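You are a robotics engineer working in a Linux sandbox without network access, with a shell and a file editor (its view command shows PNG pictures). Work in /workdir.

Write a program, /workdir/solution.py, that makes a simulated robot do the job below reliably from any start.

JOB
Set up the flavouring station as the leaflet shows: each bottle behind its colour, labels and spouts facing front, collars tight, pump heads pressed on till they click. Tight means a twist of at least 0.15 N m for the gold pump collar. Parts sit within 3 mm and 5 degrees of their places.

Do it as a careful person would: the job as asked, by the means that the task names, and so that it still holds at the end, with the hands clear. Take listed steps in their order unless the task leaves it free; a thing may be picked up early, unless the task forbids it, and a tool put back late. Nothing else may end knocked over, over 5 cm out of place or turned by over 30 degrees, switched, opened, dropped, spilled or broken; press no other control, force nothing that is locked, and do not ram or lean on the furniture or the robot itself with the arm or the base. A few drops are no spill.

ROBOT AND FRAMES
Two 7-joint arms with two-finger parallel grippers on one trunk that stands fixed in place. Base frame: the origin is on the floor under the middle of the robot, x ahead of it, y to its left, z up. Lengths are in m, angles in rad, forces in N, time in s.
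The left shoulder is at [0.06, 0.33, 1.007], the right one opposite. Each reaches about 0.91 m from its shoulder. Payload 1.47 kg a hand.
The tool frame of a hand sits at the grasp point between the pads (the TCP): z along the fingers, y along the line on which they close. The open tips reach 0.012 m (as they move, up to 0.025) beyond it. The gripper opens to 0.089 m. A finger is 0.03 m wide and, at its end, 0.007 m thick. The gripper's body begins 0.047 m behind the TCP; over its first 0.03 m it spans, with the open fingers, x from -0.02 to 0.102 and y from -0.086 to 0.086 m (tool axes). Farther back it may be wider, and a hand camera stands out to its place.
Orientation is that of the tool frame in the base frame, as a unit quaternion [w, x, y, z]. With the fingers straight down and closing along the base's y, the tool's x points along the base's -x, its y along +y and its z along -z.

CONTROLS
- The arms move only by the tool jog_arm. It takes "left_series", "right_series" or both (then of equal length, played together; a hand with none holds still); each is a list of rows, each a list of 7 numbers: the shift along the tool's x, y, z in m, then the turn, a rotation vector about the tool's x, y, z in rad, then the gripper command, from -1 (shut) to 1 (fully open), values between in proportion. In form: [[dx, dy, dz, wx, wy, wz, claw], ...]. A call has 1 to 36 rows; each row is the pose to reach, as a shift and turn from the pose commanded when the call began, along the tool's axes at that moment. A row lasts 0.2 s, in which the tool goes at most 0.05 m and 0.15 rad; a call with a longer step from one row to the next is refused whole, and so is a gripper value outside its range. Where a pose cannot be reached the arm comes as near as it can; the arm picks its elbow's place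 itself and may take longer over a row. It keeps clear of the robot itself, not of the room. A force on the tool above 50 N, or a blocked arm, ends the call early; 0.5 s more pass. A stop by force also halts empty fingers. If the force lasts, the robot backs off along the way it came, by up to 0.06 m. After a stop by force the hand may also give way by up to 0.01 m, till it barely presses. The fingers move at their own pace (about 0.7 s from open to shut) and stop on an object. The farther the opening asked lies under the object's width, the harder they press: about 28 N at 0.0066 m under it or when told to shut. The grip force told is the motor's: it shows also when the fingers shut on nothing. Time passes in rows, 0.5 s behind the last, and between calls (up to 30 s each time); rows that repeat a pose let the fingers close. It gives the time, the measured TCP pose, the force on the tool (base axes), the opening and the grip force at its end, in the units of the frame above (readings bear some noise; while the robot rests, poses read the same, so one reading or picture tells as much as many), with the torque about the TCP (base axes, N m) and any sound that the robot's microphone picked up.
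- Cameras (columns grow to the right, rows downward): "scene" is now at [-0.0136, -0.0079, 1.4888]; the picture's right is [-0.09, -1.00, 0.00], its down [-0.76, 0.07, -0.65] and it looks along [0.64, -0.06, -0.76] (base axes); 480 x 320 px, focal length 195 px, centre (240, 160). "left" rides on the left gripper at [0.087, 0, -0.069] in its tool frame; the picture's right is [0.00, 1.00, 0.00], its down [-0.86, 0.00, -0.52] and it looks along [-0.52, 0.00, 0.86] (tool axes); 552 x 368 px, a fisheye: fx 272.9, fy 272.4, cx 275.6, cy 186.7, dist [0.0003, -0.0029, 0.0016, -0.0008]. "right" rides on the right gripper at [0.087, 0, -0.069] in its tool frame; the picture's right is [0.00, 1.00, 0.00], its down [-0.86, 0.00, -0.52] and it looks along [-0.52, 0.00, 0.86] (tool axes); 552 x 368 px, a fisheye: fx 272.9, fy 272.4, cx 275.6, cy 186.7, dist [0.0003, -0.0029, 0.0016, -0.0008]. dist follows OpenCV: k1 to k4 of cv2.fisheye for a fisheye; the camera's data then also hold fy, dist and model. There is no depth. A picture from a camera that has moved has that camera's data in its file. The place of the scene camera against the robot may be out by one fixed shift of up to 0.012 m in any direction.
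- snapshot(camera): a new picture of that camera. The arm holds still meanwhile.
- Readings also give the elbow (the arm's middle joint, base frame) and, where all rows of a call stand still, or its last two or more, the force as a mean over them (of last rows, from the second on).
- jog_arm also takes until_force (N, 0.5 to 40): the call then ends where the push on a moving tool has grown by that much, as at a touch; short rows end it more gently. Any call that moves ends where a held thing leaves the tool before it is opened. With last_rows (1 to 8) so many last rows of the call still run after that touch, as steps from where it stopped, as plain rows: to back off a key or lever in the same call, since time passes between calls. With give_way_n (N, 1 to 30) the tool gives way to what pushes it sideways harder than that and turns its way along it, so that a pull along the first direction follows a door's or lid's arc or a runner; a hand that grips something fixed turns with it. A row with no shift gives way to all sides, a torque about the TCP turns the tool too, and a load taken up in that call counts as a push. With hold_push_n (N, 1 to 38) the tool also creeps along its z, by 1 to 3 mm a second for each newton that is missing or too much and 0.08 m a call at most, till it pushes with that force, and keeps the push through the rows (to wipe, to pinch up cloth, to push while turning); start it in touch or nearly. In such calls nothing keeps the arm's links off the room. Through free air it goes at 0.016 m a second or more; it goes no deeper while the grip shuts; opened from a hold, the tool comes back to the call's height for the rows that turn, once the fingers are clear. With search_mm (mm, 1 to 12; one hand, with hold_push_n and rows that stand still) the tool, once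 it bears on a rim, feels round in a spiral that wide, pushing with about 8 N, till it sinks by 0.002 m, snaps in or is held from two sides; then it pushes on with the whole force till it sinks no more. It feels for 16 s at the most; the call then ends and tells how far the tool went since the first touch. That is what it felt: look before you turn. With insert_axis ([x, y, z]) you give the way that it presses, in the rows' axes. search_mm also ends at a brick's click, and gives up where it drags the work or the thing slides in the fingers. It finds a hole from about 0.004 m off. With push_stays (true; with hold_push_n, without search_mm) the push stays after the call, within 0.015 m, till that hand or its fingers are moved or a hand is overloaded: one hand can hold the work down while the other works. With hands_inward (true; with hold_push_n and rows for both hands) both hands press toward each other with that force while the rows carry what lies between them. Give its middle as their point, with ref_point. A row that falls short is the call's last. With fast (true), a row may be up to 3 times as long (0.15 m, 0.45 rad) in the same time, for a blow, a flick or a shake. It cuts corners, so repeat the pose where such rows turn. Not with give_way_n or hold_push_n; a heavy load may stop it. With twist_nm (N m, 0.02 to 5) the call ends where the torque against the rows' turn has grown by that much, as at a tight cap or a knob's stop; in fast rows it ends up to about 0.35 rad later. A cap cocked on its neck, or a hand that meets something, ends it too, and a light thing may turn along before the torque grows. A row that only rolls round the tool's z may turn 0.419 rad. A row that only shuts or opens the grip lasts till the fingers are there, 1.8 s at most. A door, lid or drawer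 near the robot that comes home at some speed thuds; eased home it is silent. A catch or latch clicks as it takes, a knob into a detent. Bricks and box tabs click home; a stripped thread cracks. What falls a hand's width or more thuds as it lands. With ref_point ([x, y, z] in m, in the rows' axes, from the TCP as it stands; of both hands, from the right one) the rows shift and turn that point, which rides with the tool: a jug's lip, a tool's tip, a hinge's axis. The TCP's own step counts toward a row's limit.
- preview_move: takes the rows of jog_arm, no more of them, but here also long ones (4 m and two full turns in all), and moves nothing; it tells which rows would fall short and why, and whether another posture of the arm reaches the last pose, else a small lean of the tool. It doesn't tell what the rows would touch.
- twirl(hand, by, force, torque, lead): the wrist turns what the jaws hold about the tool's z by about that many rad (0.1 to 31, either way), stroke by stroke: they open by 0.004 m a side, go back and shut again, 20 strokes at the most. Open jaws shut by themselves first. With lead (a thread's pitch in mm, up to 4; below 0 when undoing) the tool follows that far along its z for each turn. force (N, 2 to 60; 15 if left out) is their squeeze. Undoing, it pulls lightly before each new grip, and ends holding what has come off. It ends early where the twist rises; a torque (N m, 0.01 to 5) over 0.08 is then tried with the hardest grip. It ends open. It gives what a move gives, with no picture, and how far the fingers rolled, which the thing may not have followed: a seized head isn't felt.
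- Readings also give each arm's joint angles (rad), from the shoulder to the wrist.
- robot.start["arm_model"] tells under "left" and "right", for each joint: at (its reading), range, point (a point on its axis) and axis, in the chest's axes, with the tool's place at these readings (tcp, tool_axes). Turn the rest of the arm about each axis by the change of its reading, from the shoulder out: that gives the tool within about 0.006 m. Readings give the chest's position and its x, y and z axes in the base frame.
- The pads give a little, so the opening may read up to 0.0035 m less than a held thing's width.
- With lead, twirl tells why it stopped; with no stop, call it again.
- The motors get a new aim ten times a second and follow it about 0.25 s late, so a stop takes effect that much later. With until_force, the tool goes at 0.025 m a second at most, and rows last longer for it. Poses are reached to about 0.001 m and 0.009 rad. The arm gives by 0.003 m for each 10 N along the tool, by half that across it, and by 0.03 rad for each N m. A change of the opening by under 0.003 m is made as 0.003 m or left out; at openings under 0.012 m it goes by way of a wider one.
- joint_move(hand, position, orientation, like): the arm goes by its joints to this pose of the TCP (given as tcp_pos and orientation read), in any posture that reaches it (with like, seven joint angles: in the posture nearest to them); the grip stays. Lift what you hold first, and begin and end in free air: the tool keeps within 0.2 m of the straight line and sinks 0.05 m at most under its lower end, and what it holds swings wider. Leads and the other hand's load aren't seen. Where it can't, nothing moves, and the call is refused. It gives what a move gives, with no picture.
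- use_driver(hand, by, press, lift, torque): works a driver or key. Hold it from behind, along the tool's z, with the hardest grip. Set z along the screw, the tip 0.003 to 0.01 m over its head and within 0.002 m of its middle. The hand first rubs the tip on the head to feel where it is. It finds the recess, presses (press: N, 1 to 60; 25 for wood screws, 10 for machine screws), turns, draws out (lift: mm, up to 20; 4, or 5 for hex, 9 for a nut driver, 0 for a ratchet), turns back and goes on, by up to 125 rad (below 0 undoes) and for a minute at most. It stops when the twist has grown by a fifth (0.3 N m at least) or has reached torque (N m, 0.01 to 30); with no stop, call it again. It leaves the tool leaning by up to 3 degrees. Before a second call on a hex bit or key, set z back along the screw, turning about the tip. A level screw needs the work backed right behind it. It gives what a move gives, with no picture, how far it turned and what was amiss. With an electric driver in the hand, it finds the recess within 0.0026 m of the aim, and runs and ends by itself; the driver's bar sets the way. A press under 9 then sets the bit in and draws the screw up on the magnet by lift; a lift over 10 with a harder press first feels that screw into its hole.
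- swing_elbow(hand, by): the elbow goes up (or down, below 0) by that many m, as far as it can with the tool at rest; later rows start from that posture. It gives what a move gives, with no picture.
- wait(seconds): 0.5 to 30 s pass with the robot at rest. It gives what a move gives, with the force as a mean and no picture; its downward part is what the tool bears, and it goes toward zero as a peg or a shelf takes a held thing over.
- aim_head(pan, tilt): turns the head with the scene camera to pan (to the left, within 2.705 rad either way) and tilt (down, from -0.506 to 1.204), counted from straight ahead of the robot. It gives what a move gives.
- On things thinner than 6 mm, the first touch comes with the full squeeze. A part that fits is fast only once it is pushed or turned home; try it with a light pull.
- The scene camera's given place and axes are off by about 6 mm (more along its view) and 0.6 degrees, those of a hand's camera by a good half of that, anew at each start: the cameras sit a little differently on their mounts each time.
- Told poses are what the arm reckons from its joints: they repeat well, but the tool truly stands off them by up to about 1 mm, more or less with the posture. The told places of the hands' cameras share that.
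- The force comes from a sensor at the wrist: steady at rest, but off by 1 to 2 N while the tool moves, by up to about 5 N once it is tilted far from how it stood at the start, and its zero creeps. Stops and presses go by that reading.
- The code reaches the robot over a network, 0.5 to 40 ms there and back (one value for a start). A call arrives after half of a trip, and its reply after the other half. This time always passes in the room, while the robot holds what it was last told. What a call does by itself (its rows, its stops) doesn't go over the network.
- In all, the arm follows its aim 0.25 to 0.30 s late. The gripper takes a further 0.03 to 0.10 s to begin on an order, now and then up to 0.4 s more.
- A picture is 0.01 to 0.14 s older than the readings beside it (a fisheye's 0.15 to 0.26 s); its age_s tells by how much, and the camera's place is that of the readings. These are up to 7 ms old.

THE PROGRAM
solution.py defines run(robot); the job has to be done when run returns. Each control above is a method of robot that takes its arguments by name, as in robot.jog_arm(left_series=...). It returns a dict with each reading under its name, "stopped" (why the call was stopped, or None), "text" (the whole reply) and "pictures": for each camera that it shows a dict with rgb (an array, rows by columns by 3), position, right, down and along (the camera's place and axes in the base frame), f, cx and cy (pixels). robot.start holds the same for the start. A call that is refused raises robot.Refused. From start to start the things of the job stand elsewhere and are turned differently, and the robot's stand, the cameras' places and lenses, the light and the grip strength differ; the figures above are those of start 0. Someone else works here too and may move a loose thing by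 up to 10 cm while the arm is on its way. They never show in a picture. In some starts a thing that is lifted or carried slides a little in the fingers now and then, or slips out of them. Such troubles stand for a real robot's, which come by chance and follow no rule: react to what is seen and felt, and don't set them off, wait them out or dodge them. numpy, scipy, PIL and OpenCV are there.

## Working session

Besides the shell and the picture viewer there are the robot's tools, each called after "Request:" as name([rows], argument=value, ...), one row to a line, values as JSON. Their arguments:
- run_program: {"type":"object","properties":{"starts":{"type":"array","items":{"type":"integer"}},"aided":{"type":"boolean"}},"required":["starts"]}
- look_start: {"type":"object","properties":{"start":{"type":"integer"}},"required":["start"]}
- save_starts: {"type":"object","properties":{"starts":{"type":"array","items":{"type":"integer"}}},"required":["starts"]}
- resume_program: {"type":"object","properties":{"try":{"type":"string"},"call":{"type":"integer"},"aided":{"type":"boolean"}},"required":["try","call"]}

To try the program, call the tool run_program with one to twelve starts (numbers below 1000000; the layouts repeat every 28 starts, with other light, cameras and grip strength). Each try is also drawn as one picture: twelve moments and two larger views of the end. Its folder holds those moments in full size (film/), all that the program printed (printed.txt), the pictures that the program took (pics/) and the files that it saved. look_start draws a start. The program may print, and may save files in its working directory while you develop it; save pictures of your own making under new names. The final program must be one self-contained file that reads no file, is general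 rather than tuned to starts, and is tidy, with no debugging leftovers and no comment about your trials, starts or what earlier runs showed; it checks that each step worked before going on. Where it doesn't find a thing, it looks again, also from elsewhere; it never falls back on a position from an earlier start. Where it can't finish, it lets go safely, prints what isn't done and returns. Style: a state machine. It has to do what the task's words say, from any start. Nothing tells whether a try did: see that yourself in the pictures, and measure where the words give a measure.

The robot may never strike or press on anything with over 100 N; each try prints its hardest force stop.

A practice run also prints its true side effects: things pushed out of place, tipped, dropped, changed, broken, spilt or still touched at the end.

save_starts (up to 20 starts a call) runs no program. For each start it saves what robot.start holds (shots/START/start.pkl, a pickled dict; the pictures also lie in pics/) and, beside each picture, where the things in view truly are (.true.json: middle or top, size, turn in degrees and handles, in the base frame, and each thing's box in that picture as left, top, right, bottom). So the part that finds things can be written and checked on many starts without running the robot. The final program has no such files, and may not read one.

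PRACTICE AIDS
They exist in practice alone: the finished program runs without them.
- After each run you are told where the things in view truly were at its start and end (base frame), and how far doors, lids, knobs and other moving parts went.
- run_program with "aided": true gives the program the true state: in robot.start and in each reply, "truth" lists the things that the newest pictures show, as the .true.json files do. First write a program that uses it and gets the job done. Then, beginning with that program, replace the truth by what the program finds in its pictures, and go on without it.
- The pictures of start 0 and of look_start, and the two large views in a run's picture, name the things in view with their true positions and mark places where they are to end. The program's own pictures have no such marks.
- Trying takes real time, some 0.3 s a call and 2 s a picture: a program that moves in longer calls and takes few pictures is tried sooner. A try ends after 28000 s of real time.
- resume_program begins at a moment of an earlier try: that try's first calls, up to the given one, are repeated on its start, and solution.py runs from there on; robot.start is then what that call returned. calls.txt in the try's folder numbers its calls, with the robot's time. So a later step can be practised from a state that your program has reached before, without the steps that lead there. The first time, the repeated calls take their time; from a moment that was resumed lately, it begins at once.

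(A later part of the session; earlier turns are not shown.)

```bash
cd /workdir && wc -l src/*.py && cat src/p1_geometry.py src/p2_shapes.py
```

```text
  161 src/p1_geometry.py
  117 src/p2_shapes.py
  323 src/p3_vision.py
  276 src/p4_arm.py
  228 src/p5_plan.py
  721 src/p6_job.py
 1826 total
"""Sets up the flavouring station: pan, grate, bottles, pumps, collars and heads, in the leaflet's order."""
from copy import copy
from dataclasses import dataclass
from functools import lru_cache
from itertools import islice, product
from operator import itemgetter

import cv2
import numpy as np
from scipy.spatial import ConvexHull
from scipy.spatial.transform import Rotation

MM = 0.001
DEG = np.pi / 180
UP = np.array([0.0, 0.0, 1.0])
by_first = itemgetter(0)


# ---------------------------------------------------------------- poses (4 x 4 matrices)

def pose(position=(0, 0, 0), axes=None):
    result = np.eye(4)
    result[:3, 3] = position
    if axes is not None:
        result[:3, :3] = axes
    return result


def turn(x=0.0, y=0.0, z=0.0):
    return cv2.Rodrigues(np.array([x, y, z], float))[0]


def screw(six):
    """The pose made of a shift and a rotation vector."""
    return pose(six[:3], turn(*six[3:]))


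def unscrew(frame):
    return np.r_[frame[:3, 3], Rotation.from_matrix(frame[:3, :3]).as_rotvec()]


def inverse(frame):
    return pose(-frame[:3, :3].T @ frame[:3, 3], frame[:3, :3].T)


def carry(frame, points):
    return np.asarray(points) @ frame[:3, :3].T + frame[:3, 3]


def shifted(frame, by):
    return pose(frame[:3, 3] + by, frame[:3, :3])


def pivot(point, axes):
    """A turn about a point."""
    return pose(point, axes) @ pose(np.negative(point))


def distance(a, b):
    return np.linalg.norm(a[:3, 3] - b[:3, 3])


def angle_between(a, b):
    return np.linalg.norm(unscrew(inverse(a) @ b)[3:])


def heading(frame):
    return np.arctan2(frame[1, 0] - frame[0, 1], frame[0, 0] + frame[1, 1])


def lean(frame):
    return np.arccos(np.clip(frame[2, 2], -1, 1))


def unit(vectors):
    return vectors / (np.linalg.norm(vectors, axis=-1, keepdims=True) + 1e-12)


def swing(start, goal):
    """The shortest turn that takes one direction to another."""
    return turn(*unit(np.cross(start, goal)) * np.arccos(np.clip(np.dot(start, goal), -1, 1)))


def lattice(xs, ys, zs):
    return np.stack(np.meshgrid(xs, ys, zs), axis=-1).reshape(-1, 3)


# ---------------------------------------------------------------- shapes (given in mm)

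class Solid:
    """A convex piece of a thing. Its look names the colour that tells it from its surroundings."""

    def __init__(self, corners, look=None):
        corners = np.array(corners, float) * MM
        hull = ConvexHull(corners)
        self.look, self.corners = look, corners
        self.planes = np.unique(hull.equations.round(7), axis=0)
        self.centre = (corners.min(0) + corners.max(0)) / 2
        self.radius = np.linalg.norm(corners - self.centre, axis=1).max()
        rows = []
        for face, others in enumerate(hull.neighbors):
            for corner, other in enumerate(others):
                normals = hull.equations[[face, other], :3]
                if face < other and normals[0] @ normals[1] < 0.9999:
                    a, b = corners[np.delete(hull.simplices[face], corner)]
                    count = max(1, round(np.linalg.norm(b - a) / (2.5 * MM)))
                    rows += [(a + (b - a) * (k + 0.5) / count, unit(b - a), *normals) for k in range(count)]
        self.marks = np.array(rows).transpose(1, 0, 2)
        self.points = self.marks[0]

    def entry(self, eye, rays):
        """How far each ray runs before it enters the solid."""
        depth = np.full(len(rays), np.inf)
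        offset = self.centre - eye
        near = offset @ offset - (rays @ offset) ** 2 < self.radius ** 2
        slope = rays[near] @ self.planes[:, :3].T
        reach = -(self.planes[:, :3] @ eye + self.planes[:, 3]) / np.where(slope == 0, 1e-12, slope)
        enter = np.where(slope < 0, reach, -np.inf).max(1)
        leave = np.where(slope >= 0, reach, np.inf).min(1)
        depth[near] = np.where((enter < leave) & (enter > 0), enter, np.inf)
        return depth

    def gaps(self, points):
        """A lower bound of the distance of each point."""
        return (self.planes[:, :3] @ points.T + self.planes[:, 3:]).max(0)


def box(xs, ys, zs, look=None):
    return Solid([(x, y, z) for x in xs for y in ys for z in zs], look)


def lathe(rings, look=None, sides=32):
    """A round solid from (diameter, height) pairs."""
    angles = np.arange(sides) * 2 * np.pi / sides
    return Solid([(d / 2 * np.cos(a), d / 2 * np.sin(a), z) for d, z in rings for a in angles], look)


def rod(diameter, low, high, look=None):
    return lathe([(diameter, low), (diameter, high)], look)


def pipe(diameter, start, end, look=None):
    ring = carry(pose(axes=swing(UP, unit(np.subtract(end, start)))), [turn(z=a * DEG)[0] for a in range(0, 360, 30)])
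    return Solid(np.vstack([ring * diameter / 2 + point for point in (start, end)]), look)


def slab(length, width, radius, zs, look=None):
    """A block with rounded upright edges."""
    angles = np.linspace(0, np.pi / 2, 4)
    return Solid([(sx * (length / 2 - radius + radius * np.cos(a)), sy * (width / 2 - radius + radius * np.sin(a)), z)
                  for a in angles for sx in (-1, 1) for sy in (-1, 1) for z in zs], look)


def bounds(solids, frame):
    """The least and the greatest coordinates of a thing."""
    corners = carry(frame, np.vstack([solid.corners for solid in solids]))
    return corners.min(0), corners.max(0)


def foot(solids, frame):
    return bounds(solids, frame)[0][2]


# Every thing has its origin under its middle, z up and, once it is in its place, x pointing away from the robot.
POCKETS = {"orange": 99, "green": 33, "red": -33, "blue": -99}

STAND = [box((-72, 72), (-138, 138), (0, 19), "wood"), box((2.3, 71.7), (-138, 138), (19, 46), "wood")]
STAND += [box((2.1, 10.9), (y - 17, y + 17), (31, 46.2), colour) for colour, y in POCKETS.items()]


def bottle_shape(colour, glass=None):
    return [slab(48.2, 48.2, 7.7, (45, 88.8), colour), box((-24.3, 0), (-15.2, 15.2), (53.3, 79.9), "white"),
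            slab(46, 46, 7.7, (0, 45), glass), slab(46, 46, 7.7, (88.8, 94), glass), lathe([(46, 94), (27, 105)], glass),
            rod(26, 105, 124, glass)]


PAN_SHAPE = [box((-25.9, 25.9), (-124.9, 124.9), (0, 16), "black")]
HOLLOW_PAN = [box((-25.9, 25.9), (-124.9, 124.9), (0, 3), "black")]
HOLLOW_PAN += [box((23 * side, 25.9 * side), (-124.9, 124.9), (0, 16), "black") for side in (-1, 1)]
HOLLOW_PAN += [box((-25.9, 25.9), (122 * side, 124.9 * side), (0, 16), "black") for side in (-1, 1)]
GRATE_SHAPE = [box((-22.2, 22.2), (-121.5, 121.5), (4, 10.5), "shiny"), rod(13, 10.5, 25, "shiny")]
GRATE_SHAPE += [box((-19.3, 19.3), (8 * k + 1.8, 8 * k + 6.2), (9, 10.55), "black") for k in range(-15, 15)]
COLLAR_SHAPE = [lathe([(35.5, 0), (35.5, 19), (31, 21)], "gold"), rod(16.2, 20, 21.1)]
HOLLOW_COLLAR = [lathe([(35.5, 19), (31, 21)], "gold"), rod(16.2, 18.9, 21.1)]
HOLLOW_COLLAR += [Solid([turn(z=(first + more) * DEG) @ (radius, 0, z) for more in (0, 15, 30) for radius in (15, 17.8)
                         for z in (0, 19)], "gold") for first in range(0, 360, 30)]
PUMP_SHAPE = [rod(26.7, 113.2, 115.8, "white"), rod(15.7, 115.8, 130, "black"), rod(12.8, 130, 140.6, "black"),
              rod(6.6, 140.6, 150, "black"), rod(17, 72, 113), box((-2.5, 2.5), (-2.5, 2.5), (0, 72))]
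HEAD_SHAPE = [rod(23.4, 0, 20, "black"), rod(25.5, 20, 22, "black"), rod(7, -0.1, 1, "pit"),
              pipe(6.6, (0, 0, 17.4), (-46.5, 0, 15.5), "black"), pipe(6, (-45, 0, 15.5), (-52.5, 0, 6.5), "black")]


def diameters(height, width):
    return [[turn(z=angle * DEG) @ (side * width / 2, 0, height) for side in (-1, 1)] for angle in range(0, 180, 15)]


# The pairs of points on which the pads can close, however a part lies.
PAN_CLASPS = [((a, 0, 14), (b, 0, 14)) for a, b in ((-26, -23), (23, 26), (-26, 26))]
GRATE_CLASPS = diameters(19, 14) + [((-22, 0, 6), (22, 0, 6))]
BOTTLE_CLASPS = diameters(78, 48)[::6]
PUMP_CLASPS = diameters(124, 16) + diameters(92, 17)
COLLAR_CLASPS = diameters(11, 35.5) + [((0, 0, 0), (0, 0, 21))]
HEAD_CLASPS = [((0, -12, 11), (0, 12, 11)), ((0, 0, 0), (0, 0, 22)), ((12, 0, 9), (-55, 0, 9))]


@dataclass(eq=False)
class Kind:
    """What is known of a kind of part. Lengths are in mm, angles in degrees."""
    name: str
    solids: list
    clasps: list
    patch: tuple              # the look, radius and height of the piece that shows it from afar, however it lies
    width: float              # between the pads
    opening: float            # of the fingers as they come and go
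    pinch: tuple              # where the pads' lowest corner goes
    yaws: tuple               # of the hand against the part; none for a round part
    seat: tuple               # x and z of its place on the stand
    mouth: float              # how far above its place it can first catch on something
    home: float               # how far above its place it may seem to stop, as it can slide in the fingers
    approach: tuple           # how far before its place the hand stops to look
    standoff: tuple           # how far back and up from the grasp, and at what tilt, the hand looks at it
    zone: tuple               # where, from the stand, it is looked for first
    slant: float = 0          # how far back the camera must stay to see its sides
    sure: float = 0.5         # the share of its edges that a close look must find
    leans: tuple = (0,)       # by which the hand may lean toward the robot as it takes the part
    lift: tuple = (0, 0, 25)  # the way out of its tray or rack
    rests: float = 4          # height of its foot over the table as it waits
    afar: list = None         # its shape for the first search
    detail: list = None       # and for telling which way up it lies
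    corner: tuple = None      # of a flat part that goes into a recess


PAN = Kind("drip pan", PAN_SHAPE, PAN_CLASPS, ("black", 26, 8), 3, 18, (-24.5, 0, 8), (-90, 90), (-32.3, 12), 7, 1.8, (75,),
           (60, 130, 20), (-110, -300), sure=0.78, leans=(0, 8, 16), lift=(-15, 0, 25), corner=(25.9, 124.9))
GRATE = Kind("grate", GRATE_SHAPE, GRATE_CLASPS, ("ribbed", 22, 8), 14, 34, (0, 0, 13), tuple(range(-45, 46, 5)), (-32.3, 16),
             12, 3, (62,), (50, 75, 20), (-200, -270), rests=11, afar=[box((-22, 22), (-121, 121), (4, 10.5), "ribbed")],
             corner=(22, 121))
BOTTLES = {colour: Kind(f"{colour} bottle", bottle_shape(colour), BOTTLE_CLASPS, (colour, 26, 67), 48, 57, (0, 0, 76), (0,),
                        (38, 12), 34, 28, (60,), (120, 65, 35), (-60, 300), slant=120, sure=0.6,
                        detail=bottle_shape(colour, "shiny")) for colour in POCKETS}
PUMP = Kind("pump", PUMP_SHAPE, PUMP_CLASPS, ("black", 10, 128), 16, 40, (0, 0, 118.5), (), (38, 24), 112, 24, (60,),
            (45, 50, 25), (-30, -300), lift=(0, 0, 60))
COLLAR = Kind("collar", COLLAR_SHAPE, COLLAR_CLASPS, ("gold", 17, 10), 35, 48, (0, 0, 8.5), (), (38, 131), 43, 19, (100, 40),
              (45, 50, 20), (-140, 300), detail=HOLLOW_COLLAR)
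HEAD = Kind("head", HEAD_SHAPE, HEAD_CLASPS, ("black", 13, 11), 24, 38, (0, 0, 4), tuple(range(-15, 16, 5)), (38, 171), 3, 19,
            (100, 40), (60, 50, 20), (-170, 300))

THREAD_ANGLE = 1080 * DEG
THREAD_LENGTH = 9 * MM
HEAD_TRAVEL = 8 * MM
HEAD_HEIGHT = 22 * MM


def finger_tip(opening):
    """How far the finger tips stand out beyond the TCP."""
    return np.sqrt(0.055 ** 2 - (opening / 2 - 0.0089) ** 2) - 0.03004


@lru_cache(None)
def finger_shape(opening):
    """The fingers and their links in the tool frame."""
    inner, tip = opening / 2 / MM, finger_tip(opening) / MM
    solids = []
    for side in (-1, 1):
        def piece(half, outline, look=None):
            return Solid([(x, side * (inner + y), tip + z) for x in (-half, half) for y, z in outline], look)
        solids += [piece(13.8, [(-0.2, -3.2), (1.8, -3.2), (1.8, -38.8), (-0.2, -38.8)], "black"),
                   piece(14.5, [(1.8, -2.1), (7.9, -2.1), (9.4, -40.8), (1.8, -40.8)], "black"),
                   piece(19, [(3, -41), (16, -40), (19, -48), (33, -57), (35, -66), (3, -66)])]
    return solids


HAND_BODY = [box((-20, 102), (-45, 45), (-80, -47)), box((-38, 38), (-55, 55), (-170, -75)),
             box((-48, 48), (-48, 48), (-290, -170)), pipe(110, (-76, -60, -247), (-76, 60, -247))]


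def hand_shape(opening):
    return finger_shape(opening) + HAND_BODY
```

```bash
cd /workdir && cat src/p3_vision.py
```

```text
# ---------------------------------------------------------------- seeing

def ribs(grey):
    """High where fine stripes cover an area, low at single edges."""
    ripple = cv2.GaussianBlur(np.abs(grey - cv2.GaussianBlur(grey, (0, 0), 2)), (0, 0), 1.5)
    return cv2.medianBlur((150 * np.tanh(ripple / 10)).astype(np.uint8), 25).astype(np.float32)


LOOKS = {
    "black": lambda r, g, b: -(r + g + b) / 3,
    "pit": lambda r, g, b: -(r + g + b) / 1.5,
    "white": lambda r, g, b: (r + g + b) / 3,
    "wood": lambda r, g, b: r - b,
    "gold": lambda r, g, b: np.minimum(r, 1.4 * g) - b,
    "orange": lambda r, g, b: 3 * np.minimum(r - g, g - b),
    "green": lambda r, g, b: g - np.maximum(r, b) + (g - r) / 2,
    "red": lambda r, g, b: r - g - np.abs(g - b),
    "blue": lambda r, g, b: b - np.maximum(r, g) + (b - r) / 2,
    "ribbed": lambda r, g, b: ribs(g),
    "shiny": lambda r, g, b: 0 * r,
    None: lambda r, g, b: 0 * r,
}
LOOK = {look: index for index, look in enumerate(LOOKS)}


def camera_pose(picture):
    axes = np.array([picture[key] for key in ("right", "down", "along")]).T
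    return pose(picture["position"], Rotation.from_matrix(axes).as_matrix())


class View:
    """One picture of a hand camera, with a map for each look that is high where that look is."""

    def __init__(self, picture, told_mount, mount, opening):
        self.tool = camera_pose(picture) @ inverse(told_mount)
        self.camera = self.tool @ mount
        self.opening = opening
        self.focal = np.array([picture["f"], picture["fy"]])
        self.centre = np.array([picture["cx"], picture["cy"]]) - 0.5
        self.bend = np.r_[picture["dist"][::-1], 1]
        self.rgb = picture["rgb"]
        self.size = np.array(self.rgb.shape[1::-1])
        rgb = cv2.GaussianBlur(self.rgb.astype(np.float32), (0, 0), 0.6)
        few = rgb[::4, ::4].reshape(-1, 3)
        grey = few[(few.min(1) > 0.7 * few.max(1)) & (few.min(1) > 50) & (few.max(1) < 250)]
        if len(grey) > 100:
            rgb /= np.median(grey / grey.mean(1, keepdims=True), axis=0)
        self.maps = np.array([look(*cv2.split(rgb)) for look in LOOKS.values()])
        self.free = self.free_area(finger_shape(opening), inverse(mount))

    def free_area(self, solids, frame):
        """The pixels inside the lens's circle that the hand does not cover."""
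        covered = np.ones(self.rgb.shape[:2], np.uint8)
        cv2.circle(covered, tuple(map(int, self.centre)), int(0.98 * self.focal[0]), 0, -1)
        covered[:2] = covered[int(0.89 * self.size[1]):] = covered[:, :2] = covered[:, -2:] = 1
        for solid in solids:
            cv2.fillConvexPoly(covered, cv2.convexHull(self.pixels(carry(frame, solid.points)).round().astype(np.int32)), 1)
        return cv2.dilate(covered, np.ones((5, 5))) == 0

    def with_fingers(self):
        other = copy(self)
        other.free = self.free_area([], None)
        return other

    def relative(self, scene):
        """A list of solids and their poses in the camera's frame."""
        return [(solids, inverse(self.camera) @ frame) for solids, frame in scene]

    def pixels(self, points):
        """Where points of the camera's frame lie in the picture."""
        across = np.hypot(points[..., 0], points[..., 1]) + 1e-9
        angle = np.arctan2(across, points[..., 2])
        return self.centre + self.focal * points[..., :2] * (angle * np.polyval(self.bend, angle ** 2) / across)[..., None]

    def rays(self, pixels):
        flat = (pixels - self.centre) / self.focal
        bent = np.linalg.norm(flat, axis=-1, keepdims=True) + 1e-9
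        angle = bent / np.polyval(self.bend, bent ** 2)
        return np.concatenate([flat / bent * np.sin(angle), np.cos(angle)], axis=-1)

    def shows(self, pixels):
        nearest = np.clip(pixels + 0.5, 0, self.size - 1).astype(int)
        return self.free[nearest[..., 1], nearest[..., 0]]

    def sample(self, looks, pixels):
        pixels = np.clip(pixels, 0, self.size - 1.001)
        corner = pixels.astype(int)
        (u, v), (a, b) = np.moveaxis(corner, -1, 0), np.moveaxis(pixels - corner, -1, 0)
        return ((1 - b) * ((1 - a) * self.maps[looks, v, u] + a * self.maps[looks, v, u + 1])
                + b * ((1 - a) * self.maps[looks, v + 1, u] + a * self.maps[looks, v + 1, u + 1]))

    def light(self, pixels):
        return self.sample(LOOK["white"], pixels) + 20


def cast(scene, rays):
    """Depth and look of what each ray meets first. The scene lists (solids, pose in the camera's frame)."""
    depths, looks = np.full(len(rays), np.inf), np.full(len(rays), LOOK[None])
    for solids, frame in scene:
        eye, local = inverse(frame)[:3, 3], rays @ frame[:3, :3]
        for solid in solids:
            depth = solid.entry(eye, local)
            looks[depth < depths] = LOOK[solid.look]
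            depths = np.minimum(depth, depths)
    return depths, looks


def thinned(keep, most):
    chosen = np.flatnonzero(keep)
    return chosen[np.linspace(0, len(chosen) - 1, min(len(chosen), most)).astype(int)]


class Outline:
    """Marks along those edges of a thing at which the picture should change from one look to another."""

    def __init__(self, view, solids, frame, others=(), most=400):
        eye = inverse(frame)[:3, 3]
        points, tangents, normals_a, normals_b = np.concatenate([solid.marks for solid in solids], axis=1)
        front_a, front_b = (((eye - points) * normals).sum(1) > 0 for normals in (normals_a, normals_b))
        keep = (front_a != front_b) | (front_a & ((normals_a * normals_b).sum(1) < 0.8))
        keep = thinned(keep & view.shows(view.pixels(carry(frame, points))), 3 * most)
        points, tangents = points[keep], tangents[keep]
        pixels, normals, length = self.lines(view, frame, points, tangents)
        probes = view.rays(np.vstack([pixels + k * normals for k in (0, -0.4, 0.4, -2, 2)]))
        depths, looks = (values.reshape(5, -1) for values in cast([(solids, frame), *others], probes))
        ranges = np.linalg.norm(carry(frame, points), axis=1)
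        keep = (depths[0] > ranges - 0.7 * MM) & (length > 0.3 * view.focal[0] * MM / ranges)
        keep = thinned(keep & (looks[1] != looks[2]) & (looks[1:3] == looks[3:]).all(0), most)
        self.points, self.tangents, self.pixels, self.normals = points[keep], tangents[keep], pixels[keep], normals[keep]
        self.inner, self.outer = looks[1:3, keep]
        self.leeway = np.clip(0.7 * MM * view.focal[0] / ranges[keep], 1, 2)
        self.either_way = np.minimum(self.inner, self.outer) == LOOK["shiny"]
        self.inner[self.either_way] = LOOK["white"]
        crowding = np.exp(6 * ((self.normals @ self.normals.T) ** 2 - 1)).sum(1) ** -0.6
        self.weights = crowding / (crowding.sum() + 1e-9) * min(1, len(keep) / 15)

    @staticmethod
    def lines(view, frame, points, tangents):
        pixels = view.pixels(carry(frame, points))
        along = view.pixels(carry(frame, points + MM * tangents)) - pixels
        return pixels, unit(along) @ [[0, 1], [-1, 0]], np.linalg.norm(along, axis=1)

    def signal(self, view, pixels):
        """What should fall across each mark, from its inner side to its outer."""
        return view.sample(self.inner, pixels) - view.sample(self.outer, pixels)

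    def measure(self, view, reach):
        """Looks for each mark's edge within reach pixels; gives its offset along the normal and its clearness."""
        steps = np.arange(-reach - 1, reach + 1.01, 0.5)
        lines = self.pixels + steps[:, None, None] * self.normals
        aside = self.normals @ [[0, 1], [-1, 0]]
        profile = sum(self.signal(view, lines + k * aside) for k in (-1, 0, 1)) / 3
        fall = profile[:-2] - profile[2:]
        fall = np.where(self.either_way, np.abs(fall), fall)
        peak = (fall[1:-1] >= fall[:-2]) & (fall[1:-1] > fall[2:])
        best = (np.where(peak, fall[1:-1], 0) * np.exp(-0.5 * (steps[2:-2, None] / reach) ** 2)).argmax(0)
        marks = np.arange(len(best))
        before, at, after = (fall[best + k, marks] for k in range(3))
        offsets = steps[best + 2] + 0.25 * (after - before) / np.maximum(2 * at - before - after, 1e-6)
        clearness = np.clip(at / view.light(self.pixels) / 0.06 - 0.2, 0, 1) * peak[best, marks]
        return np.where(clearness > 0, offsets, 0), clearness

    def agreement(self, view, frame, shifts, width):
        """How well the picture bears the outline out (at most 1) for each shift of the frame."""
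        _, normals, _ = self.lines(view, frame, self.points, self.tangents)
        pixels = view.pixels(carry(frame, self.points) + shifts[:, None])
        fall = self.signal(view, pixels - width * normals) - self.signal(view, pixels + width * normals)
        fall = np.where(self.either_way, np.abs(fall), fall)
        shown = view.shows(pixels) * self.weights
        return (np.tanh(fall / view.light(pixels) / 0.2) * shown).sum(1) / np.maximum(shown.sum(1), 0.8)


def refine(sights, spread, reaches=(5, 3, 2, 2)):
    """Fits parameters so that modelled edges fall on the pictures' edges.

    Each sight is (view, solids, place, others): place(x) is the thing's pose in the camera's frame and others
    the scene round it. Spread is how far each parameter is expected to lie from zero.
    Gives the parameters and, for each sight, the share of marks that found their edge."""
    spread = np.array(spread, float)
    x = np.zeros(len(spread))
    for reach in reaches:
        outlines = [Outline(view, solids, place(x * spread), others) for view, solids, place, others in sights]
        found = [outline.measure(sight[0], reach) for outline, sight in zip(outlines, sights)]
        clear = np.concatenate([clearness for _, clearness in found])
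        trust = np.concatenate([np.full(len(c), min(1, 40 / max(len(c), 1)) / 0.3 ** 2) for _, c in found])

        def misses(x):
            return np.concatenate([((view.pixels(carry(place(x * spread), o.points)) - o.pixels) * o.normals).sum(1) - f[0]
                                   for (view, _, place, _), o, f in zip(sights, outlines, found)])
        start, miss = x, misses(x)
        slopes = np.array([(misses(x + 0.01 * step) - miss) / 0.01 for step in np.eye(len(x))]).T
        for scale in (reach, reach / 2, reach / 3, reach / 4, reach / 4):
            weights = trust * clear / (1 + ((miss + slopes @ (x - start)) / scale) ** 2) ** 2
            normal = slopes.T @ (weights[:, None] * slopes) + np.eye(len(x))
            x = np.linalg.solve(normal, slopes.T @ (weights * (slopes @ start - miss)))
    close = np.abs(misses(x)) < np.concatenate([o.leeway for o in outlines])
    hits = np.split(clear * close, np.cumsum([len(o.points) for o in outlines])[:-1])
    return x * spread, [h @ o.weights for h, o in zip(hits, outlines)]


def sweep(view, solids, frame, radius, step, turns=(0,), others=()):
    """Tries a thing at level shifts and turns round a pose; gives the agreement and the pose of the best."""
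    to_camera = inverse(view.camera)
    outline = Outline(view, solids, to_camera @ frame, view.relative(others), most=90)
    if len(outline.points) < 10:
        return 0.0, frame
    grid = np.arange(-radius, radius + step / 2, step)
    shifts = lattice(grid, grid, [0])
    width = max(1.2, 0.7 * step * view.focal[0] / np.linalg.norm(frame[:3, 3] - view.camera[:3, 3]))
    frames = [pose(frame[:3, 3], turn(z=angle) @ frame[:3, :3]) for angle in turns]
    scores = np.array([outline.agreement(view, to_camera @ f, shifts @ to_camera[:3, :3].T, width) for f in frames])
    which, where = np.unravel_index(scores.argmax(), scores.shape)
    return scores[which, where], shifted(frames[which], shifts[where])


def fit(views, solids, frame, spread, others=(), reaches=(4, 3, 2, 2), middle=(0, 0, 0)):
    """Settles a thing on the pictures' edges; gives the share of its edges found, and its pose.
    Spread is how far it may shift along and turn about its own axes (mm, degrees), at its middle."""
    def moved(x):
        return frame @ pose(x[:3]) @ pivot(middle, turn(*x[3:]))
    sights = [(view, solids, lambda x, view=view: inverse(view.camera) @ moved(x), view.relative(others)) for view in views]
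    x, shares = refine(sights, np.multiply(spread, [MM] * 3 + [DEG] * 3), reaches)
    return np.mean(shares), moved(x)


def in_sight(view, solids, frame, others):
    """Whether a picture would show enough of a thing to judge by."""
    return len(Outline(view, solids, inverse(view.camera) @ frame, view.relative(others)).points) >= 14


def search(view, solids, centre, radius, yaws, most):
    """The likeliest poses of an upright thing whose foot is level with the centre and within the radius of it."""
    points = np.vstack([solid.points for solid in solids if solid.look])
    arm = np.linalg.norm(points[:, :2], axis=1).max()
    step, cell = (6 * MM, 48 * MM) if arm > 0.1 else (3 * MM, 30 * MM)
    turns = np.arange(-15 * DEG, 15.1 * DEG, min(1.3 * step / arm, 10 * DEG)) if yaws else [0]
    grid = np.arange(-radius, radius + cell, 2 * cell)
    spots = [centre + (x, y, 0) for x in grid for y in grid if np.hypot(x, y) < radius + cell]
    found = sorted((sweep(view, solids, pose(spot, turn(z=yaw * DEG)), cell, step, turns)
                    for spot in spots for yaw in yaws or [0]), key=lambda item: -item[0])
    poses = []
    for score, frame in found:
        if score > 0.4 and all(distance(frame, other) > 15 * MM for other in poses):
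            poses.append(frame)
    return poses[:most]


def patchiness(view, kind, points):
    """How clearly (at most 1) a picture shows a round patch of a kind's look and size at each point."""
    look, radius, _ = kind.patch
    local = carry(inverse(view.camera), points)
    pixels, sizes = view.pixels(local)[:, None], radius * MM * view.focal[0] / np.linalg.norm(local, axis=1)
    rings = sizes[:, None, None] * [turn(z=angle * DEG)[0, :2] for angle in range(0, 360, 30)]
    inner, outer = (view.sample(LOOK[look], pixels + share * rings) for share in (0.7, 1.5))
    return np.tanh((inner - outer) / view.light(pixels + 1.5 * rings) / 0.3).mean(1) * view.shows(pixels[:, 0])


def find_patches(views, kind, points, known, most):
    """The points at which all pictures show a patch of a kind that none of the known things accounts for."""
    scores = np.ones(len(points))
    for view in views:
        scores = np.minimum(scores, patchiness(view, kind, points))
        points, scores = points[scores > 0.3], scores[scores > 0.3]
    for view in views:
        local = carry(inverse(view.camera), points)
        depths = cast(view.relative(known), unit(local))[0]
        alike = cast(view.relative([thing for thing in known if thing[0] is kind.solids]), unit(local))[0]
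        scores[(depths < np.linalg.norm(local, axis=1)) | np.isfinite(alike)] = 0
    for solids, frame in known:
        scores[np.min([solid.gaps(carry(inverse(frame), points)) for solid in solids], axis=0) < 6 * MM] = 0
    found = []
    while len(found) < most and scores.max(initial=0) > 0:
        found.append(points[scores.argmax()])
        scores[np.linalg.norm(points - found[-1], axis=1) < 2.5 * kind.patch[1] * MM] = 0
    return found


def attitudes(kind):
    """Turns that cover the ways in which a part can lie."""
    if kind.corner:
        return [turn(z=yaw * DEG) @ turn(x=roll * DEG) @ turn(y=pitch * DEG)
                for yaw in range(-90, 90, 3) for roll in (-5, 0, 5) for pitch in (-20, 0, 20)]
    return [turn(z=yaw) @ turn(y=slant * DEG) @ turn(z=spin * DEG) for slant in range(0, 181, 18)
            for yaw in np.linspace(0, 2 * np.pi, 1 + int(20 * np.sin(slant * DEG)), endpoint=False)
            for spin in (range(0, 360, 18) if kind.yaws else [0])]


def oddness(frame):
    """A handicap for a part that neither stands nor lies flat."""
    return 0.08 * abs(np.sin(2 * lean(frame)))


def find_pose(views, kind, point, others, table):
    """How sure it is that a part lies with its patch near a point, in whatever way, and its pose."""
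    middle, across = kind.patch[2] * MM * UP, np.linspace(-1, 1, 5) * max(0.45 * kind.patch[1], 6) * MM
    sight = np.mean([view.camera[:3, 3] for view in views], axis=0) - point
    aside, guesses = lattice(across, across, [0]), []
    for axes in attitudes(kind):
        frame, scores = pose(point - axes @ middle, axes), 0
        above = foot(kind.solids, frame) - table
        if above > -0.03:
            rises = np.arange(max(2 * MM - above, -0.032), 0.033, 8 * MM)[:6]
            shifts = np.vstack([aside + sight * rise / sight[2] for rise in rises])
            for view in views:
                to_camera = inverse(view.camera)
                outline = Outline(view, kind.afar or kind.detail or kind.solids, to_camera @ frame, most=50)
                scores += outline.agreement(view, to_camera @ frame, shifts @ to_camera[:3, :3].T, 3)
            guesses.append((scores.max() / len(views) - oddness(frame), shifted(frame, shifts[scores.argmax()])))
    spread = (4, 4, 4, 12, 12, 12 if kind.yaws else 0.01)
    found = [fit(views, kind.detail or kind.solids, frame, spread, others, (7, 5, 3, 2, 2), middle)
             for _, frame in sorted(guesses, key=by_first)[-50:]]
    return max(((share, frame) for share, frame in found if foot(kind.solids, frame) > table - 5 * MM),
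               key=lambda item: item[0] - oddness(item[1]), default=(0, pose(point)))


def fit_fingers(views, mount):
    """The shift of a camera on its mount at which the pictures show the open fingers."""
    fingers, across = finger_shape(views[0].opening), np.arange(-9, 9.1, 1.5)
    shifts = MM * lattice(across, across, 2 * across)
    scores = sum(Outline(view, fingers, inverse(mount)).agreement(view, inverse(mount), shifts, 2.5) for view in views)
    return pose(-shifts[scores.argmax()])
```

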